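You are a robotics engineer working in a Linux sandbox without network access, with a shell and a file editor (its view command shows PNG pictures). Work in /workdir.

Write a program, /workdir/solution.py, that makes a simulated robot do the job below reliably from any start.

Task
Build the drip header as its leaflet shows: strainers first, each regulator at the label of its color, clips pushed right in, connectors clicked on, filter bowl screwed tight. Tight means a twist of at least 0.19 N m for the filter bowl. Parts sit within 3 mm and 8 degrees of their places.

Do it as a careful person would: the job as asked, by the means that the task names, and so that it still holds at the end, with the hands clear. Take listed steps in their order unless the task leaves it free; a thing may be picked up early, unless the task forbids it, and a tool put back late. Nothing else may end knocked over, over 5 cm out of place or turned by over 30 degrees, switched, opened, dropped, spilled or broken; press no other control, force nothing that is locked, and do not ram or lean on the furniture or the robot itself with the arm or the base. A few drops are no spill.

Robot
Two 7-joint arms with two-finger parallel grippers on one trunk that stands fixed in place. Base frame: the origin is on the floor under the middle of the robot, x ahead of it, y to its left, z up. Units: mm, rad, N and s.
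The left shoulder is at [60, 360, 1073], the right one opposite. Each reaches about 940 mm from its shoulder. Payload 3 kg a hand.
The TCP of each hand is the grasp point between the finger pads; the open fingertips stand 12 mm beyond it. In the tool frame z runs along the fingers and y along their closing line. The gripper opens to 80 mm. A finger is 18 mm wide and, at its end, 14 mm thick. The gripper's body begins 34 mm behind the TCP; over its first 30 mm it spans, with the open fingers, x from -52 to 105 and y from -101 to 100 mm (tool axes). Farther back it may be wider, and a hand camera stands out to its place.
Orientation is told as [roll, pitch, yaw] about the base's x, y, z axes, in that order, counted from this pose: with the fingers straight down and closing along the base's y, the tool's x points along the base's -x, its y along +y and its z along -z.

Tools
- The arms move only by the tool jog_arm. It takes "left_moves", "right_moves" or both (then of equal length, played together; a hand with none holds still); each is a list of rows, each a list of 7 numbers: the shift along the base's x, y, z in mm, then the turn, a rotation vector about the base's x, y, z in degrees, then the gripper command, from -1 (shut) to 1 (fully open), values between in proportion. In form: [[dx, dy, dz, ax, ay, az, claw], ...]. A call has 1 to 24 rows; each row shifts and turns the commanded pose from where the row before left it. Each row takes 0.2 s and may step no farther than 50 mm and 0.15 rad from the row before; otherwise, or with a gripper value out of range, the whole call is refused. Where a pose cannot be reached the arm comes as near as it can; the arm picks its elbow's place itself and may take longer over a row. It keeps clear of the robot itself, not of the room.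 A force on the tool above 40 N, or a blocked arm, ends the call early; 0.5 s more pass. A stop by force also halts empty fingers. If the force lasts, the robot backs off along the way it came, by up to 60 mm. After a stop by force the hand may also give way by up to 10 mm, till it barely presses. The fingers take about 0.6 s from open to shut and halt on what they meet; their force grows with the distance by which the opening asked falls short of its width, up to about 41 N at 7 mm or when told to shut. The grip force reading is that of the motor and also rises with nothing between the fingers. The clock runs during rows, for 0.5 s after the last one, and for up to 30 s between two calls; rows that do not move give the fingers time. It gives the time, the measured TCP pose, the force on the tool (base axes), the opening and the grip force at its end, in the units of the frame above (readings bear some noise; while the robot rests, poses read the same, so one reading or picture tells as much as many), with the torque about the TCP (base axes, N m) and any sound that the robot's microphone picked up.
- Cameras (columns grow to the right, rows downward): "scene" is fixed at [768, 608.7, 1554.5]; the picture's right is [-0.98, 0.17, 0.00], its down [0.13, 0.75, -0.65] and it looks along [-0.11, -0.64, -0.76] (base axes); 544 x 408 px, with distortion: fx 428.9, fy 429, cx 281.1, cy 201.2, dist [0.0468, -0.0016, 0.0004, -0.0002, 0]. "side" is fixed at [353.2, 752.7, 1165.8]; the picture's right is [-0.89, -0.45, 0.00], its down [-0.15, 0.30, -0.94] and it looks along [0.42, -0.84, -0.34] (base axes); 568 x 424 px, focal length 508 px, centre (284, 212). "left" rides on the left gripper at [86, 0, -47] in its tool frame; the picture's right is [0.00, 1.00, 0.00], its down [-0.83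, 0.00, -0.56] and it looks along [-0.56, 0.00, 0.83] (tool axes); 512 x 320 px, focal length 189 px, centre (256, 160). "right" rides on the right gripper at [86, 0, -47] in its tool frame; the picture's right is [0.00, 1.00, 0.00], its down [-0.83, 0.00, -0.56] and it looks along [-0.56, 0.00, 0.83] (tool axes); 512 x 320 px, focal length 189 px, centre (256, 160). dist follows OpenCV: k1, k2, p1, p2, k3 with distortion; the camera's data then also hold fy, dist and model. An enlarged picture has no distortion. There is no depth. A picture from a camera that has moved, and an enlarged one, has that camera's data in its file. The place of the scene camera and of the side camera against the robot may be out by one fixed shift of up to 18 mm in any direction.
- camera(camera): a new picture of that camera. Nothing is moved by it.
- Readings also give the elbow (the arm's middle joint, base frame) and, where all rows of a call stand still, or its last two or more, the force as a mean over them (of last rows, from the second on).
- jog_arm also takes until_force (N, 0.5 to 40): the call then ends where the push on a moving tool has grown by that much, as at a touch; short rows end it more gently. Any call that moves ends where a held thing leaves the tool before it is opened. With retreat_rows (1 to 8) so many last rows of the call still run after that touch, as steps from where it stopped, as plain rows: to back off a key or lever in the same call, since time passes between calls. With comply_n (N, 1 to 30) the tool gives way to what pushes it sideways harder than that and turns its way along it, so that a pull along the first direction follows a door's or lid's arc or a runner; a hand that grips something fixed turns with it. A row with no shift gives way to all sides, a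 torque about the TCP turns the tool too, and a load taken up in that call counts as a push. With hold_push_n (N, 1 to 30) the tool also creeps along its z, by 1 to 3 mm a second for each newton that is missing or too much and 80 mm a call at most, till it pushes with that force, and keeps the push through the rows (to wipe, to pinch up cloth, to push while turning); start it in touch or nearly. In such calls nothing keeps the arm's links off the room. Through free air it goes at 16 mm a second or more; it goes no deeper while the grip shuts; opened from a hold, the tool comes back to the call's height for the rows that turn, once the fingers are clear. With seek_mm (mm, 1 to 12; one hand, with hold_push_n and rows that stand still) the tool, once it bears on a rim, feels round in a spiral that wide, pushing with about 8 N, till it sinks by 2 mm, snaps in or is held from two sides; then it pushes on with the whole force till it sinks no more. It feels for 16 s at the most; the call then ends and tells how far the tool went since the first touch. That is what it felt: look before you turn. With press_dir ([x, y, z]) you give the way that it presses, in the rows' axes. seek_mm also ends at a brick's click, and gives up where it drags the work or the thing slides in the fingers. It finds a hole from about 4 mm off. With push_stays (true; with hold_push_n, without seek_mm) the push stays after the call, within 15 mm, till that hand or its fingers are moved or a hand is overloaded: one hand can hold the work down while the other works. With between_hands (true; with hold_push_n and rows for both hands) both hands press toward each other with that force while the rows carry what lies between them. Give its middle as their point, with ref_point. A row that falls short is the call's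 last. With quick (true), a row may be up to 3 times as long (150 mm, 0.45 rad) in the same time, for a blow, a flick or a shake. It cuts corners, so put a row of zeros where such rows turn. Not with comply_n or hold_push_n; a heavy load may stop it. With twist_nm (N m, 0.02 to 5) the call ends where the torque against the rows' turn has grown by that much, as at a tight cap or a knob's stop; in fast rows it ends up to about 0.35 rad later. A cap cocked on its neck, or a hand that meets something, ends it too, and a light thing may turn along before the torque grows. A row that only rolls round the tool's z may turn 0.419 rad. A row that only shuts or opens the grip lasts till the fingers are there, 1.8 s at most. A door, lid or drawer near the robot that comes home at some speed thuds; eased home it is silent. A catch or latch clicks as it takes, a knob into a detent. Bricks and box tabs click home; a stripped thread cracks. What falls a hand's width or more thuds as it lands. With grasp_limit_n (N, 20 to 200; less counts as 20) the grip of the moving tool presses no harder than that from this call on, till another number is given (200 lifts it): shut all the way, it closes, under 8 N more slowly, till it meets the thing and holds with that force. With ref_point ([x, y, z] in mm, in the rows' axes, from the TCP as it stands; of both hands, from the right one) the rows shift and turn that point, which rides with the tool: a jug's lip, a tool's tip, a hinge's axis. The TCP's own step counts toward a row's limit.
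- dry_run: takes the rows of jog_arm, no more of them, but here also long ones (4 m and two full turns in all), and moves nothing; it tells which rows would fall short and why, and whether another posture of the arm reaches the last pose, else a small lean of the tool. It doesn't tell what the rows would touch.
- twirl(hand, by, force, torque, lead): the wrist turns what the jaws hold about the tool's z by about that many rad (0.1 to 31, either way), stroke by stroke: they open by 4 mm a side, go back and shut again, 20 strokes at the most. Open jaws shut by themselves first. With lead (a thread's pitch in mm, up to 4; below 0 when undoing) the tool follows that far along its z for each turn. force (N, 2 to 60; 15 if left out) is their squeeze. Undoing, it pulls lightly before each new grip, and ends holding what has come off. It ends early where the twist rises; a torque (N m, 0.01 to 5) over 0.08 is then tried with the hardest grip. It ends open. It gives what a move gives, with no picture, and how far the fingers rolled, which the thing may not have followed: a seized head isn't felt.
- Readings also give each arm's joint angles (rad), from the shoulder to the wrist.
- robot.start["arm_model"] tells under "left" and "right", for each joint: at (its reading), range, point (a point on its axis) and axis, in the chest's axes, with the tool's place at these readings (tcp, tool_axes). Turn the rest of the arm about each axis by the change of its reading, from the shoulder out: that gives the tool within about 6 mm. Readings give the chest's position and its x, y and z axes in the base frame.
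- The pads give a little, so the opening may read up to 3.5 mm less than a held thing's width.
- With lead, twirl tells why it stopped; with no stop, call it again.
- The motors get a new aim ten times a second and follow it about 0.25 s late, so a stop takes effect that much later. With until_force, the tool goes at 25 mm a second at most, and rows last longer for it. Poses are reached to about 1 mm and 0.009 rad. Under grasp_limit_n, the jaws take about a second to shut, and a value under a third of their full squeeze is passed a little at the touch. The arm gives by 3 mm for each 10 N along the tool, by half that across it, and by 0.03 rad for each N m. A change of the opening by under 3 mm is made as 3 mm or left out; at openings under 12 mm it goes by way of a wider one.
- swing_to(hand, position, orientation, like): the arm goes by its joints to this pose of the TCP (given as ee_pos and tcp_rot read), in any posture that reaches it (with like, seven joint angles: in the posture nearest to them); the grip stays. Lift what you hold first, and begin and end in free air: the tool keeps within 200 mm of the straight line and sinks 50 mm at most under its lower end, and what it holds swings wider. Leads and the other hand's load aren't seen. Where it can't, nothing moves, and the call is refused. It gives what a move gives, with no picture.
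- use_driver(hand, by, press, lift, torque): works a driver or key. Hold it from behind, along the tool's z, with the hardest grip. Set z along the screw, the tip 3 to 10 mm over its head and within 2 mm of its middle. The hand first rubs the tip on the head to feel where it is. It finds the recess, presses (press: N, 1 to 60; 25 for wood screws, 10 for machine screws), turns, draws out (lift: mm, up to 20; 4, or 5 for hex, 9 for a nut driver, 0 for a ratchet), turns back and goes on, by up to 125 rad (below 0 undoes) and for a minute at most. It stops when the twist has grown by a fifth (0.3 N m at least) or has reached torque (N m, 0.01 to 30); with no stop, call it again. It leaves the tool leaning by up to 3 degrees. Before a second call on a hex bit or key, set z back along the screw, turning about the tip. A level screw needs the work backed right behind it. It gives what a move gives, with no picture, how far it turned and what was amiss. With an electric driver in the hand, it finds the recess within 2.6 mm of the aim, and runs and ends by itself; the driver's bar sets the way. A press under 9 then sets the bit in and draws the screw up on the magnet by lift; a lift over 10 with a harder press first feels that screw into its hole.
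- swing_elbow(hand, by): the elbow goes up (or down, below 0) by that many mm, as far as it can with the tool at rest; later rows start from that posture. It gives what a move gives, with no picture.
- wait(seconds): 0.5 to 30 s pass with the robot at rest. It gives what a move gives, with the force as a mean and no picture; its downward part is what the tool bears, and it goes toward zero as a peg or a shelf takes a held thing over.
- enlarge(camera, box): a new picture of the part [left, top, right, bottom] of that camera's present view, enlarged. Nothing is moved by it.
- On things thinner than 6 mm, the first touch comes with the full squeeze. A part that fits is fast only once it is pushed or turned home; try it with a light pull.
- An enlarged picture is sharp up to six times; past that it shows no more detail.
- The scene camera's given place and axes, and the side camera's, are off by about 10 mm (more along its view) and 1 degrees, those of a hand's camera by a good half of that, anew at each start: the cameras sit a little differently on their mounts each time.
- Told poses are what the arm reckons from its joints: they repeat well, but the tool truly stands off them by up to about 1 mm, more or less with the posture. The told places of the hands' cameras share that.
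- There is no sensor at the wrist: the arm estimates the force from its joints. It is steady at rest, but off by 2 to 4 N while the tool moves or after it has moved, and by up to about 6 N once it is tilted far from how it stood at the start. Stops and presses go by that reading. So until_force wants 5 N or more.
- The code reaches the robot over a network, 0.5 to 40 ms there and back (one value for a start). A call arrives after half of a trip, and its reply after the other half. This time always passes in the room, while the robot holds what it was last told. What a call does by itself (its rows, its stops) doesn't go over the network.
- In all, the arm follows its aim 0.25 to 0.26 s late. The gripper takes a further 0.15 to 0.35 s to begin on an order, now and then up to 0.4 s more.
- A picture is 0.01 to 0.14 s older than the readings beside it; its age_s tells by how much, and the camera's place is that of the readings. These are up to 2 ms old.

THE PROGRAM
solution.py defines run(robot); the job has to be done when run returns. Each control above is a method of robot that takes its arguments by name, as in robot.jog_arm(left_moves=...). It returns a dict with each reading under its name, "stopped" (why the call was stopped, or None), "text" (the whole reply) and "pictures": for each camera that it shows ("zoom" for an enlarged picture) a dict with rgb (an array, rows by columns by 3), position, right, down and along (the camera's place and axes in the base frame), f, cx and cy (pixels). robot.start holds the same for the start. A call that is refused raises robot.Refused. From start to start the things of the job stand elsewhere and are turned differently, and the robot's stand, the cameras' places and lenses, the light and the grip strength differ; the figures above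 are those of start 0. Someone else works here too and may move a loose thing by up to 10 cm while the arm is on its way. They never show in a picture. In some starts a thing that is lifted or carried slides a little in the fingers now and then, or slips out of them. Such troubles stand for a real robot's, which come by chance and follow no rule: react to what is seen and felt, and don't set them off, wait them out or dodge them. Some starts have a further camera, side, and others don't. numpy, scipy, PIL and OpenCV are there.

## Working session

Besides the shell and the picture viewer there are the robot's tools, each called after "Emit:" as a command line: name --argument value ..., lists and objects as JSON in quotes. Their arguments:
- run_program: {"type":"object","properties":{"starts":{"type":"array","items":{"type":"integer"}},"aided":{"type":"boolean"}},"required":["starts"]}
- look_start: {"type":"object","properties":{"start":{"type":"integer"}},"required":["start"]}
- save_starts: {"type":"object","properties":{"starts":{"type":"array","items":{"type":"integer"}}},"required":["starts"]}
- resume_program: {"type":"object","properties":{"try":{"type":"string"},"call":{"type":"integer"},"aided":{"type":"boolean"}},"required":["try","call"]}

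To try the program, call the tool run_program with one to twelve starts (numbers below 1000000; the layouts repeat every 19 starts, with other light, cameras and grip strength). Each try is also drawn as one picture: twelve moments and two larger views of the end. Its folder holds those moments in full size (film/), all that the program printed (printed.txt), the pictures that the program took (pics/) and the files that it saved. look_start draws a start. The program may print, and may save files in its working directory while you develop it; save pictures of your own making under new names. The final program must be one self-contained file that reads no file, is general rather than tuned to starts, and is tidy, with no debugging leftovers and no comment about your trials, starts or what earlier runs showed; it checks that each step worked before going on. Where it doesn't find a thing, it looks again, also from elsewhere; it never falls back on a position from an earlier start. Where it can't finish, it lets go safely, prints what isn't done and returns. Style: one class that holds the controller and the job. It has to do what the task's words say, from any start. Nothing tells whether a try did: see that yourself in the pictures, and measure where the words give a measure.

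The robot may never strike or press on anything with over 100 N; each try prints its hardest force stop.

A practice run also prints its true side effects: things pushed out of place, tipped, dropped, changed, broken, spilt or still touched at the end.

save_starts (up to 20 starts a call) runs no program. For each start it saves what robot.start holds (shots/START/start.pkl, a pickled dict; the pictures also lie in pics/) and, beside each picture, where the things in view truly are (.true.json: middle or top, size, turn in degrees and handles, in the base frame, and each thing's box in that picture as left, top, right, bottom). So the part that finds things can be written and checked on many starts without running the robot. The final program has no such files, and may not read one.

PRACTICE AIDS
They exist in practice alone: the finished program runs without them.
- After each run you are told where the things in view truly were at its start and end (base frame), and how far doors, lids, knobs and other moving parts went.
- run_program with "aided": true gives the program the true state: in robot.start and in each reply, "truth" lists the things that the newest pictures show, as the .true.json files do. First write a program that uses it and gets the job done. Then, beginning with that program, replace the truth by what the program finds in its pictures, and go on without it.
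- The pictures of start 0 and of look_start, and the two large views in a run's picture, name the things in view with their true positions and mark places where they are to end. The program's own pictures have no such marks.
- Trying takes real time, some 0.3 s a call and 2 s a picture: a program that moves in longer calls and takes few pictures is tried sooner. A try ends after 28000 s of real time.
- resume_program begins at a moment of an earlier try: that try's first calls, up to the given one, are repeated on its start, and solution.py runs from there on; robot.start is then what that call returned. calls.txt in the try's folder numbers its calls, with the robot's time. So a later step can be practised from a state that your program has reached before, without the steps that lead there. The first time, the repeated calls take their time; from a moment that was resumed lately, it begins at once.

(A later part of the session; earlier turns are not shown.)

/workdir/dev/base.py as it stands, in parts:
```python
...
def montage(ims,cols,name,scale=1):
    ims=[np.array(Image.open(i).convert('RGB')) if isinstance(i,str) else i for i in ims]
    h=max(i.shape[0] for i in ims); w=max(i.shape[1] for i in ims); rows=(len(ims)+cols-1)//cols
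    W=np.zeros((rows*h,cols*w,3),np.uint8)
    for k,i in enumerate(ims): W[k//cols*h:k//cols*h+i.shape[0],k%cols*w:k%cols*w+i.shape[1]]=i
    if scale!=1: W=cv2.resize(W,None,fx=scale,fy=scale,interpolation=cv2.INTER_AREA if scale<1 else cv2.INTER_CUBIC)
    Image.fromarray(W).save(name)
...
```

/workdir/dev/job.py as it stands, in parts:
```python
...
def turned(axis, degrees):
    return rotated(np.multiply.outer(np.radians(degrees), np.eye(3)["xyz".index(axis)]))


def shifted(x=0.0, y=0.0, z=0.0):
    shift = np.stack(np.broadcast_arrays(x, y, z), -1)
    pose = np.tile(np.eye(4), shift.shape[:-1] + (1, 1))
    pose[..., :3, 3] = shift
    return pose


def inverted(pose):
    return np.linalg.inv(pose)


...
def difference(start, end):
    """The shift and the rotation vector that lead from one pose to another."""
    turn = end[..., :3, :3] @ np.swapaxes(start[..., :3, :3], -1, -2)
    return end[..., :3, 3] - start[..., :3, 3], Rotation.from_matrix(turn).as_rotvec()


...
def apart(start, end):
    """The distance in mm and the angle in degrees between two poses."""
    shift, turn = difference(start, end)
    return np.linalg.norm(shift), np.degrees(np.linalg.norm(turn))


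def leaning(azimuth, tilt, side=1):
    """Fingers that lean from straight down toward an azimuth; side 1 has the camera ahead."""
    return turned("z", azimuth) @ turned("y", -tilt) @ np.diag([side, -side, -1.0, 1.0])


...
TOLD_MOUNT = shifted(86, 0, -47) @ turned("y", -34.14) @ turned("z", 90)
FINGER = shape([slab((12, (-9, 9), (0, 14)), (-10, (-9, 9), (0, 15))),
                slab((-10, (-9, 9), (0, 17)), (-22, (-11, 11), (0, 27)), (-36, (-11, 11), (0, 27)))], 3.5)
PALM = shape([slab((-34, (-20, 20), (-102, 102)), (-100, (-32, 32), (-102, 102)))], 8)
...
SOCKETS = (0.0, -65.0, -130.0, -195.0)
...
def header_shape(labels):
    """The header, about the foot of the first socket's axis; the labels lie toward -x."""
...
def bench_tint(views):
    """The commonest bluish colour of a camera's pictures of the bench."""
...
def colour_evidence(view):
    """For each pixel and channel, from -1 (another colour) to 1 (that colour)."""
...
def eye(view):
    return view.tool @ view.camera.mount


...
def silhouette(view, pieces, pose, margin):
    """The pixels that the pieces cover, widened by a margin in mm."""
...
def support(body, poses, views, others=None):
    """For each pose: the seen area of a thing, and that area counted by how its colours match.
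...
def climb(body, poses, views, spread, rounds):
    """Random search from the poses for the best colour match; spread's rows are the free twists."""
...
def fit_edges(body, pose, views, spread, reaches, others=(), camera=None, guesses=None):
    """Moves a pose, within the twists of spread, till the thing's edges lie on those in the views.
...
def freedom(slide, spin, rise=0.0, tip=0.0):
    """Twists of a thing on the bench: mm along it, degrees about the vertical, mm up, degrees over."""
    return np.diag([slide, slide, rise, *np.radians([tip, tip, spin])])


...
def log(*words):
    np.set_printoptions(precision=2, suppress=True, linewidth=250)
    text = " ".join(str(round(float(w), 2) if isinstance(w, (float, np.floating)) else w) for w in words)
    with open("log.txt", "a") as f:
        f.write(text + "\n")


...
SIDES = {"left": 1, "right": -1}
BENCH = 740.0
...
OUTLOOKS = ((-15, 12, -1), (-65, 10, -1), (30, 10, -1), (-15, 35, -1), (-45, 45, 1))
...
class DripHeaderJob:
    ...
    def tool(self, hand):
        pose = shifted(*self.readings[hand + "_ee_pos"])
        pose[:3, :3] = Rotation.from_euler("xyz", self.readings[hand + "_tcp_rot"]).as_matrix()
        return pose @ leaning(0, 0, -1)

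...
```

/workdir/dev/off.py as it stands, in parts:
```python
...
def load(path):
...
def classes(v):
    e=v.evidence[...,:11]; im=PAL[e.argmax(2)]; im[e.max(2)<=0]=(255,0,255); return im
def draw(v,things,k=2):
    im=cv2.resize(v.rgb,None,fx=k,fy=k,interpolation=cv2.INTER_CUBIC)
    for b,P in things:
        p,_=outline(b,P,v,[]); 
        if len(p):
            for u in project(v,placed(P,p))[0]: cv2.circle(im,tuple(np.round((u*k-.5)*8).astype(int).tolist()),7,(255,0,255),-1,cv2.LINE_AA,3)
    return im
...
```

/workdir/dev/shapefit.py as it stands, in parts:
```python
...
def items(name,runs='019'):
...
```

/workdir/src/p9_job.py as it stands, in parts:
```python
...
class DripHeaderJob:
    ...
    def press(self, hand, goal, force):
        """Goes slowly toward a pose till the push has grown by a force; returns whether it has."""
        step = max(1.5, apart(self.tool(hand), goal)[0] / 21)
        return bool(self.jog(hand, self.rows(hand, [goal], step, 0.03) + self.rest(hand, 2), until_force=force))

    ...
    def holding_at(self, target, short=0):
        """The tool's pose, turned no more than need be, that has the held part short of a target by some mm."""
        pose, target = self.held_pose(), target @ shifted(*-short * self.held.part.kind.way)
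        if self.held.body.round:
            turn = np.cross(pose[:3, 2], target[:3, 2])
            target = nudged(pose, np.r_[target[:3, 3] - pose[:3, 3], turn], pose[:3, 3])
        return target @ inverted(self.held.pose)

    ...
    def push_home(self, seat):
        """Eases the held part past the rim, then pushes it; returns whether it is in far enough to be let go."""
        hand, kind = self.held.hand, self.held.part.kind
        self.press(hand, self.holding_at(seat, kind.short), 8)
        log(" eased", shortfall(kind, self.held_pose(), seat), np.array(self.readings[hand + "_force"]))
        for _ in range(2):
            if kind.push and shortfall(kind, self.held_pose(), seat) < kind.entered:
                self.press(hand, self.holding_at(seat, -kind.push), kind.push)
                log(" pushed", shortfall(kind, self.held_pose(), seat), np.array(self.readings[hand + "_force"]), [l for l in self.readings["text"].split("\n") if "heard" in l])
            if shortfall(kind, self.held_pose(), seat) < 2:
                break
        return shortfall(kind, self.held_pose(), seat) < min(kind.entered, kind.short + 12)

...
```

```bash
cd /workdir && python3 - <<'EOF'
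p='src/p9_job.py'
t=open(p).read()
old="""        self.press(hand, self.holding_at(seat, kind.short), 8)
        log(" eased\""""
new="""        for short in (kind.short + 6, kind.short):
            if self.press(hand, self.holding_at(seat, short), 8):
                break
        log(" eased\""""
assert old in t
open(p,'w').write(t.replace(old,new))
EOF
head -12 runs/043_start90/log.txt | cut -c1-200; cat runs/042_start90/printed.txt; ls -d runs/*_start{14,33,52,71,90,109}; for d in runs/*_start{14,33,52,71}; do echo $d; grep -h "^header" $d/log.txt | head -6; done; cat src/p4_vision.py
```

```text
header left 7 [875.25  44.79 739.96] 0.82
header right 7 [868.    49.06 745.09] 0.42
SETBACK 96.7 the header was not found
header left 8 [875.16  44.5  739.58] 0.82
header right 9 [875.66  44.01 739.43] 0.8
('green', 'red', 'yellow', 'blue')
rack [ 854.51 -299.9   739.51] 0.52 0.54
green regulator 1 [ 888. -333.  778.] 1.00 0.79/0.62
red regulator 1 [ 824. -269.  780.] 1.00 0.71/0.64
yellow regulator 1 [ 936. -230.  752.] 0.00 0.81/0.64
blue regulator 1 [ 839. -423.  776.] 1.00 0.76/0.70
connector 4 [ 706. -224.  753.] 0.00 0.68/0.62 [ 779. -191.  752.] 0.00 0.72/0.58 [ 716. -326.  752.] 0.00 0.73/0.56 [ 786. -333.  752.] 0.00 0.79/0.52
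Setback: the header was not found
The drip header is built.
runs/017_start14
runs/022_start33
runs/028_start52
runs/034_start71
runs/042_start90
runs/043_start90
runs/017_start14
runs/022_start33
header left 7 [875.09  44.92 740.34] 0.84
header right 7 [872.39  45.96 745.36] 0.48
header left 8 [874.98  45.22 740.21] 0.85
header right 9 [874.75  45.14 739.25] 0.79
runs/028_start52
header left 7 [874.91  44.94 740.96] 0.85
header right 7 [876.15  43.1  740.67] 0.81
runs/034_start71
header left 7 [874.81  45.14 741.16] 0.85
header right 7 [874.58  46.39 740.29] 0.78


# ---------------------------------------------------------------- pictures

FILM = np.array([512, 320])

# Brightness, red over green and green over blue (logarithms, against the bench top): means, spreads.
COLOURS = {
    "bench": (-0.10, 0.00, 0.00, 0.17, 0.016, 0.016),
    "glass": (-0.12, 0.04, 0.06, 0.17, 0.03, 0.02),
    "white": (0.20, 0.13, 0.10, 0.20, 0.03, 0.025),
    "dark": (-1.00, 0.13, 0.07, 0.38, 0.045, 0.035),
    "mesh": (-0.62, 0.04, 0.01, 0.15, 0.028, 0.02),
    "board": (-0.45, 0.44, 0.35, 0.28, 0.06, 0.09),
    "wood": (-0.20, 0.34, 0.37, 0.30, 0.04, 0.06),
    "yellow": (-0.52, 0.33, 0.95, 0.38, 0.06, 0.26),
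    "red": (-0.65, 1.00, 0.13, 0.30, 0.20, 0.06),
    "green": (-0.70, -0.38, 0.50, 0.35, 0.22, 0.13),
    "blue": (-0.50, -0.15, -0.36, 0.28, 0.14, 0.11),
}
BLENDS = {**{colour: [colour] for colour in COLOURS}, "label": LABEL_COLOURS,
          "mesh": ["mesh", "dark"], "pane": ["glass", "mesh", "dark"], "steel": ["white", "glass", "mesh", "dark"]}
CHANNELS = list(BLENDS)


def colour_features(rgb):
    logs = np.log(cv2.GaussianBlur(rgb.astype(np.float32), (0, 0), 0.8) + 12)
    return logs @ np.float32([[1 / 3, 1, 0], [1 / 3, -1, 1], [1 / 3, 0, -1]])


def bench_tint(views):
    """The commonest bluish colour of a camera's pictures of the bench."""
    tints = np.vstack([colour_features(view.rgb)[::4, ::4, 1:].reshape(-1, 2) for view in views])
    counts, *bins = np.histogram2d(*tints.T, bins=40, range=[(-0.4, 0.0), (-0.35, 0.05)])
    peak = np.unravel_index(cv2.GaussianBlur(counts, (0, 0), 1).argmax(), counts.shape)
    rough = np.array([edges[index] for edges, index in zip(bins, peak)])
    return np.median(tints[np.abs(tints - rough).max(1) < 0.04], axis=0)


def colour_evidence(view):
    """For each pixel and channel, from -1 (another colour) to 1 (that colour)."""
    features = colour_features(view.rgb)
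    features[..., 1:] -= view.camera.tint
    bench = np.abs(features[..., 1:]).max(2) < 0.03
    features[..., 0] -= np.percentile(features[bench, 0], 60) if bench.mean() > 0.03 else np.log(160)
    fits = {colour: -4 * np.log1p((((features - np.float32(model[:3])) / np.float32(model[3:])) ** 2).sum(2) / 5)
            - np.float32(np.log(model[3:]).sum()) for colour, model in COLOURS.items()}
    evidence = []
    for blend in BLENDS.values():
        rival = np.max([fit - 2 * (colour != "bench") for colour, fit in fits.items() if colour not in blend], 0)
        evidence.append(np.tanh((np.max([fits[colour] for colour in blend], 0) - np.maximum(rival, -1)) / 2))
    return np.float16(np.dstack(evidence) * view.open[..., None])


def eye(view):
    return view.tool @ view.camera.mount


def project(view, points):
    """Pixel places of points, their depths, and which of them lie in the picture."""
    return on_film(view, placed(inverted(eye(view)), points))


def on_film(view, points):
    depths = np.maximum(points[..., 2], 1)
    pixels = points[..., :2] * (view.f / depths)[..., None] + np.float32(view.centre)
    columns, rows = pixels[..., 0], pixels[..., 1]
    return pixels, depths, (depths > 20) & (columns > 1) & (rows > 1) & (columns < FILM[0] - 1) & (rows < FILM[1] - 1)


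def sampled(image, pixels, inside, *channel):
    """The image's values at pixel places; 0 outside."""
    pixels = (pixels * inside[..., None]).astype(int)
    return image[(pixels[..., 1], pixels[..., 0], *channel)].astype(np.float32) * inside


def silhouette(view, pieces, pose, margin):
    """The pixels that the pieces cover, widened by a margin in mm."""
    mask = np.zeros(view.rgb.shape[:2], np.uint8)
    for piece in pieces:
        pixels, depths, _ = project(view, placed(pose, piece.corners))
        if depths.min() > 5:
            fill(mask, pixels, margin * view.f / depths.mean(), 1)
    return mask > 0


def fill(image, corners, margin, value):
    """Paints the hull of the corners, widened by a margin."""
    hull = cv2.convexHull(np.round((corners - 0.5) * 16).astype(np.int32))
    cv2.fillConvexPoly(image, hull, value, shift=4)
    if margin >= 0.75:
        cv2.polylines(image, [hull], True, value, round(2 * margin), shift=4)


def explain(view, known):
    """Takes a known thing's pixels out of the evidence for others."""
    for colour in sorted({piece.colour for piece in known.body.pieces}):
        mask = silhouette(view, [piece for piece in known.body.pieces if piece.colour == colour], known.pose, 2)
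        view.evidence[mask & (view.evidence[..., CHANNELS.index(colour)] > -0.6), 1:] = -0.25


def support(body, poses, views, others=None):
    """For each pose: the seen area of a thing, and that area counted by how its colours match.

    Given the other things, there is only one pose, and what they hide of it is left out.
    """
    channels = np.array([CHANNELS.index(colour) for colour in body.colours])
    skin, normals = np.float32(body.points), np.float32(body.normals)
    seen, matched = np.zeros(len(poses)), np.zeros(len(poses))
    for view in views:
        local = np.float32(inverted(eye(view)) @ poses)
        near = np.flatnonzero(on_film(view, placed(local, skin[::len(skin) // 8]))[2].any(1))
        for some in batches(near):
            pixels, _, inside = on_film(view, placed(local[some], skin))
            if others is not None:
                inside &= shown(body.points, body, poses[0], view, others)
            sights = unit(np.einsum("nij,ni->nj", local[some, :3, :3], -local[some, :3, 3]) - skin.mean(0))
            facing = np.maximum(sights @ normals.T, 0) * inside * body.spacing ** 2
            seen[some] += facing.sum(1)
            matched[some] += (facing * sampled(view.evidence, pixels, inside, channels)).sum(1)
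    return seen, matched


def middle(body, pose):
    return placed(pose, (body.corners.min(0) + body.corners.max(0))[None] / 2)[..., 0, :]


def climb(body, poses, views, spread, rounds):
    """Random search from the poses for the best colour match; spread's rows are the free twists."""
    rng = np.random.default_rng(0)
    for step in range(rounds + 1):
        best = poses[np.argsort(-support(body, poses, views)[1])[:5]]
        twists = rng.normal(size=(70, len(spread))) @ spread * 0.7 ** step
        poses = np.r_[best, nudged(np.resize(best, (70, 4, 4)), twists, middle(body, best[0]))]
    return best[0]


def hidden(points, viewpoint, body, pose):
    """Which of the points a body hides from a viewpoint."""
    local = placed(inverted(pose), np.r_[points, [viewpoint]])
    heights = body.planes[..., :3] @ local.T + body.planes[..., 3:] + 0.3
    starts, rises = heights[..., :-1], heights[..., -1:] - heights[..., :-1]
    crossing = -starts / np.where(np.abs(rises) < 1e-9, 1e-9, rises)
    enter = np.where(rises <= -1e-9, crossing, 0).max(1, initial=0)
    leave = np.where(rises > -1e-9, crossing, 1).min(1, initial=1)
    return (enter < leave).any(0)


def shown(points, body, pose, view, others):
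    """Which of a thing's own points a view shows."""
    points = placed(pose, points)
    visible = project(view, points)[2]
    for other in [Record(body=body, pose=pose), *view.own_hand, *others]:
        visible[visible] = ~hidden(points[visible], eye(view)[:3, 3], other.body, other.pose)
    return visible


def outline(body, pose, view, others):
    """The points of a thing's edges that a view shows, and their directions, in its own frame."""
    viewpoint, edges = eye(view)[:3, 3], [body.edges]
    for frame, z0, z1, r0, r1 in (piece.barrel for piece in body.pieces if piece.barrel):
        x, y, _ = placed(inverted(pose @ frame), viewpoint[None])[0]
        if z1 - z0 > 3 and np.hypot(x, y) > 1.5 * r0:
            for angle in np.arctan2(y, x) + np.array([-1, 1]) * np.arccos(r0 / np.hypot(x, y)):
                ends = np.c_[np.outer([r0, r1], [np.cos(angle), np.sin(angle)]), [z0, z1]]
                edges.append(stroke(*placed(frame, ends), 0.4 * body.spacing))
    edges = np.vstack(edges)
    edges = edges[shown(edges[:, :3], body, pose, view, others)]
    spots = (project(view, placed(pose, edges[:, :3]))[0] - project(view, pose[None, :3, 3])[0]) / view.f
    spots *= np.linalg.norm(viewpoint - pose[:3, 3]) / (0.4 * body.spacing)
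    edges = edges[np.unique(spots.round() @ (1, 1000), return_index=True)[1]]
    return edges[:, :3], edges[:, 3:]


def edge_planes(view, points, directions, reach):
    """Seeks an edge within reach of each point: the planes through the camera and it, and its contrast."""
    pixels, depths, _ = project(view, points)
    along = unit(project(view, points + 0.1 * directions)[0] - pixels)
    across = along[:, ::-1] * (-1, 1)
    span = max(2.5, reach * view.f / np.median(depths))
    offsets = np.arange(-round(2 * span) - 2, round(2 * span) + 3) / 2
    profile = 0
    for slide in (-1.5, 0, 1.5):
        probes = (pixels + slide * along)[:, None] + offsets[:, None] * across[:, None] - 0.5
        profile += cv2.remap(view.smooth, probes.astype(np.float32), None, cv2.INTER_LINEAR,
                             borderMode=cv2.BORDER_REPLICATE)
    slopes, offsets = np.linalg.norm(profile[:, 4:] - profile[:, :-4], axis=2) / 6, offsets[2:-2]
    peaks = (slopes[:, 1:-1] >= slopes[:, :-2]) & (slopes[:, 1:-1] > slopes[:, 2:])
    strengths = peaks * np.sqrt(slopes[:, 1:-1]) * np.exp(-(offsets[1:-1] / span) ** 2)
    best, each = strengths.argmax(1) + 1, np.arange(len(points))
    before, at, after = (slopes[each, best + step] for step in (-1, 0, 1))
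    found = offsets[best] + np.clip((before - after) / (before - 2 * at + after - 1e-6), -1, 1) / 4
    rays = np.c_[(pixels + found[:, None] * across - view.centre) / view.f, np.ones(len(points))]
    return unit(np.cross(rays, np.c_[along, np.zeros(len(points))])), at * peaks.any(1)


def sight(body, pose, view, others, reach):
    """Points of a thing's edges, each with the plane (camera axes) and the weight of the edge seen near it."""
    points, directions = outline(body, pose, view, others)
    if len(points) == 0:
        return view, points, points, np.zeros(0)
    normals, contrast = edge_planes(view, placed(pose, points), directions @ pose[:3, :3].T, reach)
    return view, points, normals, np.minimum(contrast / 12, 1) * (contrast > 2.5)


def fit_edges(body, pose, views, spread, reaches, others=(), camera=None, guesses=None):
    """Moves a pose, within the twists of spread, till the thing's edges lie on those in the views.

    Given a camera, its mount is fitted too; guesses are first poses, one for each view.
    Returns the pose and the share of its edges that were found.
    """
    amounts = np.zeros(len(spread) + 6)
    mount_spread = np.diag([8, 8, 8, 0.02, 0.02, 0.02]) * (camera is not None)
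    for reach in reaches:
        sightings = [sight(body, guess, view, others, reach)
                     for view, guess in zip(views, guesses or [pose] * len(views))]
        trust = np.hstack([sighting[3] for sighting in sightings])
        for scale in reach * np.array([8, 4, 2, 1, 0.5, 0.5] if guesses else [0.6, 0.33, 0.33]):
            pivot, slopes, misses = middle(body, pose), [], []
            for view, points, normals, _ in sightings:
                world, outward = placed(pose, points), normals @ eye(view)[:3, :3].T
                local = placed(inverted(eye(view)), world)
                slopes.append(np.c_[np.c_[outward, np.cross(world - pivot, outward)] @ spread.T,
                                    -np.c_[normals, np.cross(local, normals)] @ mount_spread])
                misses.append((normals * local).sum(1))
            slopes, misses = np.vstack(slopes), np.hstack(misses)
            weights = trust / (1 + (misses / scale) ** 2) / (0.5 * reach) ** 2
            change = -np.linalg.solve(slopes.T @ (weights[:, None] * slopes) + np.eye(len(amounts)),
                                      slopes.T @ (weights * misses) + amounts)
            amounts += change
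            pose = nudged(pose, change[:-6] @ spread, pivot)
            if camera:
                camera.mount = camera.mount @ nudged(np.eye(4), change[-6:] @ mount_spread, np.zeros(3))
        guesses = None
    met = (np.abs(misses) < reaches[-1] * (0.4 + 0.08 * body.spacing)) & (trust > 0)
    return pose, met.sum() / max(len(met), 20)


def fit_held(body, pose, view, others):
    """The pose of a part between the fingers, where it may have slid, and the share of its edges that were found."""
    axes = view.tool[:3, :3].T
    play = np.block([[np.diag([2, 0.5, 2]) @ axes, np.zeros((3, 3))],
                     [np.zeros((3, 3)), np.diag(np.radians([0.5, 4, 0.5])) @ axes]])
    slides = np.r_[np.zeros((1, 6)), np.random.default_rng(0).normal(size=(40, 6)) * (1, 0, 1, 0, 1, 0)] @ play
    fits = [fit_edges(body, pose, [view], play, (2.5, 1.5, 1, 0.7, 0.7, 0.4), others)]
    for scale in (1, 2.5):
        fits += [fit_edges(body, start, [view], play, (1.6 * scale, 1.5, 1, 0.7, 0.4), others)
                 for start in nudged(pose, scale * slides, view.tool[:3, 3])]
        best = max(fits, key=lambda fit: fit[1] - sum(apart(pose, fit[0])) / 80 + 0.06 * (fit is fits[0]))
        if best[1] > 0.62:
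            break
    return best


def freedom(slide, spin, rise=0.0, tip=0.0):
    """Twists of a thing on the bench: mm along it, degrees about the vertical, mm up, degrees over."""
    return np.diag([slide, slide, rise, *np.radians([tip, tip, spin])])


def set_aside(view, fixtures, bench):
    """Clears the evidence of fixed things and of wide areas that are not the bench top; marks the rest as bare.

    Along the rim of a wide area bright colours are kept, for a part may overhang the bench's edge.
    """
    foreign = view.evidence[..., 0] <= 0
    for fixture in fixtures:
        explain(view, fixture)
        foreign &= ~silhouette(view, fixture.body.pieces, fixture.pose, 3)
    radius = round(36 * view.f / (eye(view)[2, 3] - bench))
    disc = cv2.getStructuringElement(cv2.MORPH_ELLIPSE, (2 * radius + 1,) * 2)
    padded = np.pad(np.uint8(foreign), 2 * radius, constant_values=1)
    wide = cv2.dilate(cv2.morphologyEx(padded, cv2.MORPH_OPEN, disc), np.ones((5, 5)))
    wide = wide[2 * radius:-2 * radius, 2 * radius:-2 * radius] > 0
    view.evidence[wide] = np.minimum(view.evidence[wide], np.isin(CHANNELS, LABEL_COLOURS))
    view.evidence[(cv2.erode(np.uint8(wide), disc) > 0) & view.open] = -0.25
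    view.bare = ~wide & view.open


def yawed(body, rest, step):
    """The poses of a thing that rests in one way on z = 0, with its middle over the origin."""
    pose = shifted(*-middle(body, rest)[:2], -placed(rest, body.corners)[:, 2].min()) @ rest
    return turned("z", np.arange(0, 360, 360 if body.round and abs(rest[2, 2]) > 0.99 else step)) @ pose


def proposals(body, rests, views, floor):
    """Poses of a thing, in each way it can rest on a floor's relief, wherever the views show one of its colours."""
    step, poses = 1.6 * body.spacing, []
    channels = [CHANNELS.index(colour) for colour in set(body.colours)]
    tinted = [view.evidence[..., channels].max(2) for view in views]
    x, y = (axis.ravel() for axis in np.meshgrid(np.arange(470, 1050, step), np.arange(-680, 680, step)))
    z = floor[tuple(np.int32(np.c_[x, y] - MAP_ORIGIN).T)]
    spots = np.unique(np.r_[np.c_[x, y, z], np.c_[x, y, np.full(len(x), floor.min())]], axis=0)
    for rest in rests:
        ways = yawed(body, rest, 20)
        points = spots + middle(body, ways[0])
        votes = sum(sampled(image, *project(view, points)[::2]) for view, image in zip(views, tinted))
        poses += [shifted(*spots[votes > 0.5].T) @ way for way in ways]
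    return np.concatenate(poses)


def appraised(body, pose, views, spread, reaches, others):
    """A thing fitted near a pose, with the shares of its colours and edges that the views bear out."""
    pose, edges = fit_edges(body, pose, views, spread, reaches, others)
    seen, matched = np.ravel(support(body, pose[None], views, others))
    colours = matched / (seen + 0.05 * len(body.points) * body.spacing ** 2)
    return Record(body=body, pose=pose, weight=matched * edges, colours=colours, edges=edges,
                  merit=edges + colours / 2)


def settle(body, poses, views, others, loose):
    """The best fit of a thing near the given poses: flat on the bench or, if it is loose, propped up."""
    starts = np.array([climb(body, pose[None], views, freedom(body.spacing, 10), 6) for pose in poses])
    fits = [appraised(body, pose, views, freedom(3, 4, 2 * loose), (3, 2, 1.5, 1), others) for pose in starts]
    best = max(fits, key=lambda fit: fit.weight)
    if not loose:
        return best
    if body.round and abs(best.pose[2, 2]) < 0.5:
        fits += [appraised(body, best.pose @ shifted(z=slide), views, freedom(3, 4, 2), (3, 2, 1.5, 1), others)
                 for slide in (-14, -7, 7, 14)]
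        best = max(fits, key=lambda fit: fit.weight)
    propped = climb(body, starts, views, freedom(5, 8, 7, 14), 9)
    propped = appraised(body, propped, views, freedom(2, 4, 2, 4), (3, 2, 1.5, 1), others)
    return propped if propped.weight > 1.2 * best.weight else best


def find(body, rests, count, views, floor, others, loose=True):
    """Up to count things of one shape, best first; the search goes on while any of them is doubtful."""
    views = [Record(**{**vars(view), "evidence": view.evidence.copy()}) for view in views]
    poses, found = proposals(body, rests, views, floor), []
    places, ways = middle(body, poses), np.c_[poses[:, 2], poses[:, 0, :3] > 0.01].round(2)
    seen, matched = support(body, poses, views)
    ranks = matched / (seen + 0.2 * len(body.points) * body.spacing ** 2)
    reach = 0.25 * np.ptp(body.corners, axis=0).max()
    for _ in range(count + 6):
        if sum(fit.merit > 0.88 for fit in found) == count or len(poses) == 0 or ranks.max() < -0.1:
            break
        distances = np.linalg.norm(places - places[ranks.argmax()], axis=1)
        near = np.flatnonzero((distances < 2 * reach) & (ranks > -1))
        near = near[np.argsort(-matched[near])]
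        firsts = near[np.sort(np.unique(ways[near], axis=0, return_index=True)[1])[:3]]
        fit = settle(body, poses[firsts], views, others, loose)
        ranks[(distances < reach) | (np.linalg.norm(places - middle(body, fit.pose), axis=1) < reach)] = -1
        if fit.merit > 0.55 and fit.colours > 0.15:
            found.append(fit)
            for view in views:
                explain(view, fit)
            near = np.flatnonzero((np.linalg.norm(places - middle(body, fit.pose), axis=1) < 5 * reach) & (ranks > -1))
            matched[near] = support(body, poses[near], views)[1]
            ranks[near] = matched[near] / (seen[near] + 0.2 * len(body.points) * body.spacing ** 2)
    return sorted(found, key=lambda fit: -fit.merit)[:count]ls: cannot access 'runs/*_start109': No such file or directory
grep: runs/017_start14/log.txt: No such file or directory
```

```bash
cd /workdir && ls dev; cat dev/stock.py; cat dev/py; ls runs/043_start90/pics | head -50; ls -d runs/*/ | wc -l; du -sh runs; df -h . | tail -1
```

```text
__pycache__
base.py
brief.sh
build.sh
cal_A_left.pkl
cal_A_right.pkl
cal_B_left.pkl
cal_B_right.pkl
callof.py
drops.py
dumps.py
exp.sh
final.py
fit1.py
geo.py
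job.py
moved.py
off.py
pics.py
plans.py
py
rect.py
resid.py
resume.py
seated.py
shapefit.py
ship.sh
show.py
stock.py
surveys.py
# offline stock taking -> data/w{i}.pkl
from off import *
from multiprocessing import Pool
job.log=lambda *a:None
def fake(i):
    st=pickle.load(open(f'/workdir/shots/{i}/start.pkl','rb')); return DripHeaderJob(Record(Refused=RuntimeError,start=st))
def places(j,labels=LABEL_COLOURS):
    steps = [[("strainer", y) for y in SOCKETS], [(label + " regulator", y) for label, y in zip(labels, SOCKETS)],[("clip", y) for y in SOCKETS], [("connector", y) for y in SOCKETS],[("screen", FILTER)], [("bowl", FILTER)]]
    j.places = [Record(name=name, step=number, seat=shifted(KINDS[name].seat[0], y, KINDS[name].seat[1])) for number, step in enumerate(steps) for name, y in step]
def one(i):
    L=[]; job.log=lambda *a:L.append(a)
    j=fake(i); V,P=calibrated(i); V=V[:12]; j.header=Record(name='header',body=header_shape(LABEL_COLOURS),pose=P); j.bench=P[2,3]; j.fixed=[j.header]; places(j)
    for v in V: explain(v,j.header)
    for f in find(RACK,[STANDING],1,V,np.full(MAP_SIZE,j.bench),j.fixed,loose=False): j.fixed.append(Record(name='rack',body=RACK,pose=f.pose))
    j.take_stock(V); T=truth(i); e=[]
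    for p in j.loose:
        d=min([np.linalg.norm(middle(p.body,p.pose)-t['centre']) for t in T if all(w in t['name'] for w in p.name.split())]+[999]); e.append(round(d) if d<30 else p.name[:4])
    pickle.dump(dict(fixed=[(f.name,f.pose) for f in j.fixed],loose=[(f.name,f.pose) for f in j.loose],bare=j.bare[::5,::5],terrain=j.terrain[::5,::5]),open(f'/workdir/data/w{i}.pkl','wb'))
    return f'{i} {len(j.fixed)} {len(j.loose)} {e} rack {j.fixed[-1].pose[:2,3].round()} '+' '.join(l[0][:5]+w for l in L for w in l[2:] if float(w.split('/')[-1])<0.64)
def world(i):
    j=fake(i); w=pickle.load(open(f'/workdir/data/w{i}.pkl','rb')); places(j)
    j.fixed=[Record(name=n,pose=p,body=header_shape(LABEL_COLOURS) if n=='header' else RACK) for n,p in w['fixed']]; j.header=j.fixed[0]; j.bench=j.header.pose[2,3]; j.headers={h:j.header.pose for h in SIDES}
    j.loose=[thing(n,j.grounded(thing(n,p))) for n,p in w['loose']]; j.bare,j.terrain=(np.kron(w[k],np.ones((5,5))).astype(np.float32) for k in('bare','terrain')); return j
if __name__=='__main__':
  with Pool(2) as p:
    for r in p.imap(one,[int(a) for a in sys.argv[1:]] or range(19)): print(r)
  ims=[]
  for i in range(19):
    j=world(i); h=relief(j.terrain,j.fixed+j.loose)-j.bench; im=cv2.applyColorMap(np.uint8(np.clip(np.sqrt(np.maximum(h,0))*15,0,255)),cv2.COLORMAP_TURBO)[...,::-1].copy(); im[(j.bare==0)&(h<1)]=0; ims.append(im[::-4,::-4])
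  montage(ims,4,'/tmp/a.png')
#!/bin/sh
sh /workdir/dev/build.sh
OMP_NUM_THREADS=1 OPENBLAS_NUM_THREADS=1 PYTHONPATH=$PYTHONPATH:/workdir/dev exec python3 "$@"
000_left.json
000_left.png
000_right.json
000_right.png
000_scene.json
000_scene.png
000_side.json
000_side.png
006_zoom.json
006_zoom.png
010_zoom.json
010_zoom.png
013_zoom.json
013_zoom.png
015_zoom.json
015_zoom.png
017_zoom.json
017_zoom.png
020_zoom.json
020_zoom.png
025_zoom.json
025_zoom.png
029_zoom.json
029_zoom.png
032_zoom.json
032_zoom.png
034_zoom.json
034_zoom.png
036_zoom.json
036_zoom.png
039_zoom.json
039_zoom.png
043_zoom.json
043_zoom.png
046_zoom.json
046_zoom.png
048_zoom.json
048_zoom.png
052_zoom.json
052_zoom.png
057_zoom.json
057_zoom.png
060_zoom.json
060_zoom.png
062_zoom.json
062_zoom.png
066_zoom.json
066_zoom.png
071_zoom.json
071_zoom.png
122
3.7G	runs
/dev/vda        252G  5.4G   76G   7% /
```

```bash
cd /workdir && cat dev/off.py; cat dev/surveys.py; cat runs/043_start90/pics/006_zoom.json; cat src/p1_geometry.py | sed -n 1,150p
```

```text
import sys,time,pickle,json; sys.path.insert(0,'/workdir/dev')
from job import *
import job
from base import montage
np.set_printoptions(precision=2,suppress=True,linewidth=170)
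def load(path):
    cams={h:Record(mount=TOLD_MOUNT.copy(),tint=None) for h in SIDES}
    V=[Record(**v) for v in pickle.load(open(path,'rb'))]
    for v in V:
        v.camera=cams[v.hand]; v.smooth=cv2.GaussianBlur(v.rgb.astype(np.float32),(0,0),.7)
        v.own_hand=[Record(body=FINGER,pose=v.tool@turned('z',a)@shifted(y=40)) for a in(0,180)]+[Record(body=PALM,pose=v.tool)]; v.open=~np.any([silhouette(v,e.body.pieces,e.pose,1) for e in v.own_hand],0)
    for h in cams: cams[h].tint=bench_tint([v for v in V if v.hand==h][:6])
    for v in V: v.evidence=colour_evidence(v)
    return V,cams
PAL=np.array([(110,150,190),(0,255,255),(255,255,255),(0,0,0),(90,90,120),(150,80,40),(240,190,130),(255,255,0),(255,0,0),(0,200,0),(0,0,255)],np.uint8)
def classes(v):
    e=v.evidence[...,:11]; im=PAL[e.argmax(2)]; im[e.max(2)<=0]=(255,0,255); return im
def draw(v,things,k=2):
    im=cv2.resize(v.rgb,None,fx=k,fy=k,interpolation=cv2.INTER_CUBIC)
    for b,P in things:
        p,_=outline(b,P,v,[]); 
        if len(p):
            for u in project(v,placed(P,p))[0]: cv2.circle(im,tuple(np.round((u*k-.5)*8).astype(int).tolist()),7,(255,0,255),-1,cv2.LINE_AA,3)
    return im
def truth(i):
    T={}
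    for c in('scene','side','left','right'):
        import glob
        for f in glob.glob(f'/workdir/shots/{i}/**/*{c}*.true.json',recursive=True):
            d=json.load(open(f)); d=d['things'] if isinstance(d,dict) else d
            for t in d: T[t['name'],tuple(t['centre'])]=t
    return list(T.values())
def calibrated(i):
    V,cams=load(f'/workdir/data/v{i}.pkl'); cal=pickle.load(open('/workdir/data/cal.pkl','rb'))
    for h in cams: cams[h].mount=cal[i,h][1]
    P=cal[i,'left'][0].copy(); P[:3,3]=(P[:3,3]+cal[i,'right'][0][:3,3])/2
    return V,P
# replays of the re-surveys of earlier runs
from dumps import *
import re,os
job.log=lambda *a:None
def surveys(runs):
    out=[]
    for run in sorted(sum([glob.glob(f'/workdir/runs/{r}*') for r in runs.split(',')],[])):
        pics=sorted(glob.glob(run+'/pics/*_zoom.json'),key=lambda f:int(os.path.basename(f).split('_')[0]))
        times=[float(l.split()[1]) for l in open(run+'/calls.txt') if 'enlarge' in l]
        if len(pics)!=len(times): continue
        fs=[json.load(open(p))['f'] for p in pics]
        for s in sorted(glob.glob(run+'/state*.pkl')):
            t=int(s[-8:-4]); k=max(i for i,x in enumerate(times) if x<t+1.05)
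            if k>=11 and all(abs(f-257.2)<1 for f in fs[k-11:k+1]): out.append((s,pics[k-11:k+1]))
    return out
def rebuild(s,pics):
    S=pickle.load(open(s,'rb')); j=DripHeaderJob(Record(Refused=RuntimeError,start=pickle.load(open('/workdir/shots/0/start.pkl','rb'))))
    j.fixed=[Record(name=n,pose=p,body=B(n)) if n in('header','rack') else thing(n,p) for n,p in S['fixed']]
    j.loose=[thing(n,p) for n,p in S['loose']]; j.header,j.headers,j.cameras,j.places=j.fixed[0],S['headers'],S['cameras'],S['places']; j.bench=j.header.pose[2,3]
    j.bare=np.kron(S['bare'],np.ones((5,5))).astype(np.float32); j.terrain=(np.kron(S['terrain'].astype(np.float32),np.ones((5,5)))+j.bench).astype(np.float32)
    V=[]
    for i,p in enumerate(pics):
        d=json.load(open(p)); E=np.eye(4); E[:3,:3]=Rotation.from_matrix(np.c_[d['right'],d['down'],d['along']]).as_matrix(); E[:3,3]=d['position']
        hand='left' if i<6 else 'right'
        v=Record(hand=hand,tool=E@inverted(TOLD_MOUNT),camera=j.cameras[hand],f=d['f'],centre=np.array([d['cx'],d['cy']]))
        v.rgb=cv2.imread(p[:-4]+'png')[...,::-1].copy(); v.smooth=cv2.GaussianBlur(v.rgb.astype(np.float32),(0,0),.7)
        v.own_hand=[Record(body=FINGER,pose=v.tool@turned('z',a)@shifted(y=40)) for a in(0,180)]+[Record(body=PALM,pose=v.tool)]; v.open=~np.any([silhouette(v,e.body.pieces,e.pose,1) for e in v.own_hand],0)
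        v.evidence=colour_evidence(v); V.append(v)
    return j,V
{"position": [628.8, 451.3, 1040.8], "right": [-0.1722, -0.9851, 0.0065], "down": [-0.9851, 0.1722, 0.0046], "along": [-0.0057, -0.0056, -1.0], "f": 257.2, "cx": 256.0, "cy": 217.6, "age_s": 0.102}"""Builds the drip header: strainers, regulators, clips, connectors, filter screen, bowl.

Lengths are in mm. A pose is a 4 x 4 matrix in the base frame. The z axis of a round part
runs from its foot to its top; the x axis of a clip runs from its handle to its tips.
"""
from itertools import combinations, permutations, product
from types import SimpleNamespace as Record

import cv2
import numpy as np
from scipy.spatial import ConvexHull
from scipy.spatial.transform import Rotation


def require(condition, trouble):
    if not condition:
        raise RuntimeError(trouble)


def batches(items, size=400):
    return [items[first:first + size] for first in range(0, len(items), size)]


# ---------------------------------------------------------------- poses

def rotated(vector):
    """The pose, or poses, of a turn about the origin by a rotation vector."""
    vector = np.array(vector, float)
    pose = np.zeros(vector.shape[:-1] + (4, 4))
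    pose[..., :3, :3] = Rotation.from_rotvec(vector).as_matrix()
    pose[..., 3, 3] = 1
    return pose


def turned(axis, degrees):
    return rotated(np.multiply.outer(np.radians(degrees), np.eye(3)["xyz".index(axis)]))


def shifted(x=0.0, y=0.0, z=0.0):
    shift = np.stack(np.broadcast_arrays(x, y, z), -1)
    pose = np.tile(np.eye(4), shift.shape[:-1] + (1, 1))
    pose[..., :3, 3] = shift
    return pose


def inverted(pose):
    return np.linalg.inv(pose)


def placed(pose, points):
    """Points of a thing's own frame in the frame that its pose, or poses, are told in."""
    return points @ np.swapaxes(pose[..., :3, :3], -1, -2) + pose[..., None, :3, 3]


def difference(start, end):
    """The shift and the rotation vector that lead from one pose to another."""
    turn = end[..., :3, :3] @ np.swapaxes(start[..., :3, :3], -1, -2)
    return end[..., :3, 3] - start[..., :3, 3], Rotation.from_matrix(turn).as_rotvec()


def nudged(pose, twist, pivot):
    """The pose after a shift (twist[:3]) and a turn (twist[3:]) about a pivot."""
    motion = rotated(twist[..., 3:])
    motion[..., :3, 3] = twist[..., :3] + pivot - motion[..., :3, :3] @ pivot
    return motion @ pose


def apart(start, end):
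    """The distance in mm and the angle in degrees between two poses."""
    shift, turn = difference(start, end)
    return np.linalg.norm(shift), np.degrees(np.linalg.norm(turn))


def leaning(azimuth, tilt, side=1):
    """Fingers that lean from straight down toward an azimuth; side 1 has the camera ahead."""
    return turned("z", azimuth) @ turned("y", -tilt) @ np.diag([side, -side, -1.0, 1.0])


def unit(vectors):
    return vectors / (np.linalg.norm(vectors, axis=-1, keepdims=True) + 1e-9)


# ---------------------------------------------------------------- arms

EASY_POSTURE = np.array([0, 0.4, 0, 1.6, 0, 1.3, -0.8])
POSTURE_SPREAD = np.array([1.2, 0.7, 0.3, 0.8, 1.2, 1.2, 2.8])
POSTURE_WEIGHT = np.array([0, 0, 0.6, 0, 0.3, 0, 0])


def arm_model(start, hand):
    """An arm's joint axes, with a table of postures from which to solve for a pose."""
    told, chest = start["arm_model"][hand], np.eye(4)
    chest[:3, :3], chest[:3, 3] = np.transpose(start["chest axes"]), start["chest position"]
    tool = shifted(*told["tcp"])
    tool[:3, :3] = Rotation.from_matrix(np.transpose(told["tool_axes"])).as_matrix()
    arm = Record(zero=np.array(told["at"]), limits=np.transpose(told["range"]), tool=chest @ tool,
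                 points=placed(chest, np.array(told["point"])),
                 axes=unit(np.array(told["axis"])) @ chest[:3, :3].T)
    arm.postures = EASY_POSTURE + POSTURE_SPREAD * np.random.default_rng(0).uniform(-1, 1, (6000, 7))
    arm.keys = pose_keys(forward(arm, arm.postures)[0])
    arm.handicaps = np.float32(0.5 * (arm.keys ** 2).sum(1) + 0.06 * arm.postures[:, 4] ** 2)
    return arm


def pose_keys(poses):
    wrist = poses[:, :3, 3] - 200 * poses[:, :3, 2]
    return np.hstack([wrist / 400, poses[:, :3, 0], poses[:, :3, 2]]).astype(np.float32)


def forward(arm, postures):
    """For each posture: the tool's pose, a point on each joint's axis and that axis."""
    link, points, axes = np.tile(np.eye(4), (len(postures), 1, 1)), [], []
    for point, axis, angle in zip(arm.points, arm.axes, (postures - arm.zero).T):
        points.append(link[:, :3, :3] @ point + link[:, :3, 3])
        axes.append(link[:, :3, :3] @ axis)
        joint = rotated(np.outer(angle, axis))
        joint[:, :3, 3] = point - joint[:, :3, :3] @ point
        link = link @ joint
    return link @ arm.tool, np.stack(points, 1), np.stack(axes, 1)


def inverse(arm, poses):
    """Postures for the tool's poses, and the strain of each: infinite where out of reach."""
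    nearness = pose_keys(poses) @ arm.keys.T - arm.handicaps
    postures = arm.postures[nearness.argmax(1)]
    low, high = arm.limits[0] + 0.1, arm.limits[1] - 0.1
    low[3] = 0.62
    for step in range(40):
        tool, points, axes = forward(arm, postures)
        shift, turn = difference(tool, poses)
        error = np.hstack([shift / 300, turn])
        size = np.linalg.norm(error, axis=1, keepdims=True)
        slopes = np.concatenate([np.cross(axes, tool[:, None, :3, 3] - points) / 300, axes], 2)
        crowding = np.maximum(low + 0.35 - postures, 0) - np.maximum(postures - high + 0.35, 0)
        pull = (POSTURE_WEIGHT * (EASY_POSTURE - postures) + crowding) * (0.5 if step < 28 else 0)
        wanted = error / np.maximum(1, size / 0.4) - (pull[:, None] @ slopes)[:, 0]
        normal = np.swapaxes(slopes, 1, 2) @ slopes + 1e-3 * np.eye(6)
        change = pull + (slopes @ np.linalg.solve(normal, wanted[..., None]))[..., 0]
        postures = np.clip(postures + np.clip(change, -0.4, 0.4), low, high)
    strain = (POSTURE_WEIGHT * (postures - EASY_POSTURE) ** 2 + 40 * crowding ** 2).sum(1)
    return postures, np.where(size[:, 0] < 2e-3, strain, np.inf)


def strains(arm, poses):
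    """The strain of each pose, solved for only where the wrist is within reach."""
    result = np.full(len(poses), np.inf)
    near = np.linalg.norm(poses[:, :3, 3] - 200 * poses[:, :3, 2] - arm.points[1], axis=1) < 806
    for some in batches(np.flatnonzero(near)):
        result[some] = inverse(arm, poses[some])[1]
    return result
```

```bash
cd /workdir && cat > dev/heads.py <<'EOF'
# replays of the header fit of earlier runs
from off import *
import glob,os
from multiprocessing import Pool
job.log=lambda *a:None
def views(run):
    pics=sorted(glob.glob(run+'/pics/*_zoom.json'),key=lambda f:int(os.path.basename(f).split('_')[0]))
    cams={h:Record(mount=TOLD_MOUNT.copy(),tint=None) for h in SIDES}; V=[]; last=None
    for i,p in enumerate(pics):
        d=json.load(open(p))
        if i<12 and abs(d['f']-257.2)>1: return None,None
        if i>=12 and abs(d['f']-378)>1: break
        E=np.eye(4); E[:3,:3]=Rotation.from_matrix(np.c_[d['right'],d['down'],d['along']]).as_matrix(); E[:3,3]=d['position']
        n=int(os.path.basename(p).split('_')[0])
        V.append(Record(n=n,tool=E@inverted(TOLD_MOUNT),f=d['f'],centre=np.array([d['cx'],d['cy']]),rgb=cv2.imread(p[:-4]+'png')[...,::-1].copy()))
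    if len(V)<16: return None,None
    return V,cams
if __name__=='__main__':
    for run in sys.argv[1:]:
        V,c=views('/workdir/runs/'+run); print([(v.n,v.tool[:3,3].round().tolist(),v.tool[:3,2].round(1).tolist()) for v in V[12:]])
EOF
dev/py dev/heads.py 043_start90 042_start90 042_start74; sed -n 40,75p runs/043_start90/calls.txt | tr '\n' ';'
```

```text
[(43, [792.0, 79.0, 923.0], [0.2, -0.1, -1.0]), (46, [834.0, 121.0, 925.0], [0.1, -0.2, -1.0]), (48, [805.0, 26.0, 925.0], [0.1, 0.1, -1.0]), (52, [749.0, 90.0, 884.0], [0.6, -0.2, -0.8]), (57, [799.0, -120.0, 923.0], [0.2, 0.0, -1.0]), (60, [840.0, -162.0, 925.0], [0.1, 0.2, -1.0]), (62, [809.0, -67.0, 925.0], [0.2, -0.1, -1.0]), (66, [755.0, -131.0, 884.0], [0.6, 0.1, -0.8])]
[(43, [793.0, 80.0, 922.0], [0.2, -0.1, -1.0]), (46, [835.0, 123.0, 926.0], [0.1, -0.2, -1.0]), (48, [804.0, 28.0, 924.0], [0.1, 0.1, -1.0]), (52, [748.0, 92.0, 884.0], [0.6, -0.1, -0.8]), (57, [798.0, -119.0, 923.0], [0.2, 0.0, -1.0]), (60, [839.0, -162.0, 925.0], [0.1, 0.2, -1.0]), (62, [810.0, -68.0, 925.0], [0.2, -0.1, -1.0]), (66, [754.0, -131.0, 884.0], [0.6, 0.1, -0.8])]
[(43, [692.0, 118.0, 922.0], [0.2, -0.1, -1.0]), (46, [734.0, 160.0, 925.0], [0.1, -0.2, -1.0]), (48, [704.0, 65.0, 925.0], [0.2, 0.1, -1.0]), (52, [648.0, 130.0, 884.0], [0.6, -0.1, -0.8]), (57, [711.0, 149.0, 922.0], [0.5, -0.5, -0.7]), (63, [693.0, -25.0, 922.0], [0.2, 0.1, -1.0]), (65, [734.0, -68.0, 925.0], [0.1, 0.2, -1.0]), (68, [704.0, 27.0, 926.0], [0.2, -0.1, -1.0]), (71, [649.0, -38.0, 885.0], [0.6, 0.1, -0.8]), (76, [712.0, -58.0, 923.0], [0.5, 0.5, -0.7])]
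40 80.1 s jog_arm;41 84.0 s jog_arm;42 88.0 s jog_arm;43 88.0 s enlarge;44 90.2 s jog_arm;45 90.2 s enlarge;46 93.5 s jog_arm;47 93.5 s enlarge;48 95.8 s jog_arm;49 96.7 s jog_arm;50 96.7 s enlarge;51 98.8 s jog_arm;52 102.5 s jog_arm;53 107.7 s jog_arm;54 107.7 s enlarge;55 113.2 s jog_arm;56 118.0 s jog_arm;57 118.0 s enlarge;58 120.0 s jog_arm;59 120.0 s enlarge;60 121.9 s jog_arm;61 121.9 s enlarge;62 123.8 s jog_arm;63 123.8 s enlarge;64 125.8 s jog_arm;65 125.8 s enlarge;66 131.3 s jog_arm;67 136.4 s jog_arm;68 136.4 s enlarge;69 141.8 s jog_arm;70 146.7 s jog_arm;71 146.7 s enlarge;72 148.6 s jog_arm;73 148.6 s enlarge;74 150.5 s jog_arm;75 150.5 s enlarge;
```

```bash
cd /workdir && cat > dev/heads.py <<'EOF'
# replays of the header fit of earlier runs
from off import *
import glob,os
from multiprocessing import Pool
job.log=lambda *a:None
def views(run):
    pics=sorted(glob.glob(run+'/pics/*_zoom.json'),key=lambda f:int(os.path.basename(f).split('_')[0]))
    cams={h:Record(mount=TOLD_MOUNT.copy(),tint=None) for h in SIDES}; V=[]
    for i,p in enumerate(pics):
        d=json.load(open(p))
        if i<12 and abs(d['f']-257.2)>1: return None,None
        if i>=12 and abs(d['f']-378)>1.5: break
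        E=np.eye(4); E[:3,:3]=Rotation.from_matrix(np.c_[d['right'],d['down'],d['along']]).as_matrix(); E[:3,3]=d['position']
        tool=E@inverted(TOLD_MOUNT)
        if i<12: hand='left' if i<6 else 'right'
        else:
            a,hand=min((apart(leaning(s*az,t,cs),tool)[1],h) for h,s in SIDES.items() for az,t,cs in OUTLOOKS)
            if a>4: return None,None
        v=Record(hand=hand,camera=cams[hand],tool=tool,f=d['f'],centre=np.array([d['cx'],d['cy']]),rgb=cv2.imread(p[:-4]+'png')[...,::-1].copy())
        v.smooth=cv2.GaussianBlur(v.rgb.astype(np.float32),(0,0),.7)
        v.own_hand=[Record(body=FINGER,pose=v.tool@turned('z',a)@shifted(y=40)) for a in(0,180)]+[Record(body=PALM,pose=v.tool)]; v.open=~np.any([silhouette(v,e.body.pieces,e.pose,1) for e in v.own_hand],0)
        V.append(v)
    if len(V)<16: return None,None
    for h in cams: cams[h].tint=bench_tint([v for v in V[:12] if v.hand==h])
    for v in V: v.evidence=colour_evidence(v)
    return V,cams
body = header_shape(["label"] * len(SOCKETS))
def one(run):
    V,cams=views(run)
    if V is None: return None
    x, y, yaw = (axis.ravel() for axis in np.meshgrid(range(650, 1000, 30), range(-250, 400, 40), (-20, 0, 20)))
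    rough = climb(body, shifted(x, y, BENCH) @ turned("z", yaw), [v for v in V[:12] if abs(v.tool[1, 3]) < 350], freedom(20, 8), 8)
    out=os.path.basename(run)
    for hand in SIDES:
        own=[v for v in V[:12] if v.hand==hand and support(body, rough[None], [v])[0][0] > 12000]+[v for v in V[12:] if v.hand==hand]
        pose=rough; out+=' | '+hand[0]
        for k in range(3):
            guesses = [climb(body, pose[None], [view], freedom(8, 0), 7) for view in own]
            pose, edges = fit_edges(body, pose, own, freedom(10, 2, 10),(3, 3, 2.5, 2, 2, 1.5, 1.5, 1, 1), (), cams[hand], guesses)
            out+=f' {edges:.2f}'+(f'{pose[:3,3].round(1)}' if k in(0,2) else '')
    return out
if __name__=='__main__':
    runs=sorted(sum([glob.glob(f'/workdir/runs/{r}*') for r in sys.argv[1:]],[]))
    with Pool(2) as p:
        for r in p.imap(one,runs):
            if r: print(r,flush=True)
EOF
time dev/py dev/heads.py 043_start90 042_start90 022_start33 028_start52 034_start71 042_start74
```

```text
022_start33 | l 0.86[875.9  45.6 741.1] 0.85 0.86[875.9  45.6 741.1] | r 0.75[874.8  45.6 740.7] 0.80 0.80[874.9  45.6 740. ]
028_start52 | l 0.87[874.3  46.  741.2] 0.87 0.87[874.3  46.  741.2] | r 0.51[873.8  44.3 736.6] 0.83 0.82[875.1  42.7 741.7]
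034_start71 | l 0.85[874.   46.5 741.2] 0.85 0.85[874.   46.5 741.2] | r 0.78[873.8  45.9 741.9] 0.78 0.78[873.8  45.9 741.9]
042_start74 | l 0.82[774.6 143.8 740.5] 0.82 0.82[774.6 143.8 740.5] | r 0.82[776.7 145.3 741.1] 0.82 0.82[776.7 145.3 741.1]
042_start90 | l 0.82[874.3  43.  740.6] 0.82 0.82[874.3  43.  740.6] | r 0.41[868.7  47.6 745.6] 0.45 0.57[875.7  43.8 744.1]
043_start90 | l 0.83[874.3  43.  740.6] 0.83 0.83[874.3  43.  740.6] | r 0.44[870.7  47.2 745.6] 0.55 0.81[876.6  43.1 740.5]
real	0m45.143s
user	1m21.599s
sys	0m1.067s
```

```bash
cd /workdir && cat > /tmp/h.py <<'EOF'
from heads import *
V,cams=views('/workdir/runs/042_start90')
x, y, yaw = (axis.ravel() for axis in np.meshgrid(range(650, 1000, 30), range(-250, 400, 40), (-20, 0, 20)))
rough = climb(body, shifted(x, y, BENCH) @ turned("z", yaw), [v for v in V[:12] if abs(v.tool[1, 3]) < 350], freedom(20, 8), 8)
print(rough[:3,3],np.degrees(difference(np.eye(4),rough)[1]))
ims=[]
for hand in SIDES:
    own=[v for v in V[:12] if v.hand==hand and support(body, rough[None], [v])[0][0] > 12000]+[v for v in V[12:] if v.hand==hand]
    guesses = [climb(body, rough[None], [view], freedom(8, 0), 7) for view in own]
    print(hand,[g[:2,3].round(1).tolist() for g in guesses])
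    if hand=='right': ims=[draw(v,[(body,g)],1) for v,g in zip(own,guesses)]+[classes(own[3]),classes(own[1])]
montage(ims,3,'/tmp/a.png')
EOF
dev/py /tmp/h.py
```

```text
[874.31  40.53 740.  ] [0.   0.   1.99]
left [[871.0, 41.6], [868.4, 43.8], [864.0, 41.8], [880.0, 40.7], [876.1, 39.0], [881.6, 43.0], [882.5, 41.4]]
right [[874.8, 40.4], [877.8, 46.3], [876.2, 44.3], [863.9, 48.9], [869.0, 48.5], [864.9, 53.2], [867.1, 47.8]]
```

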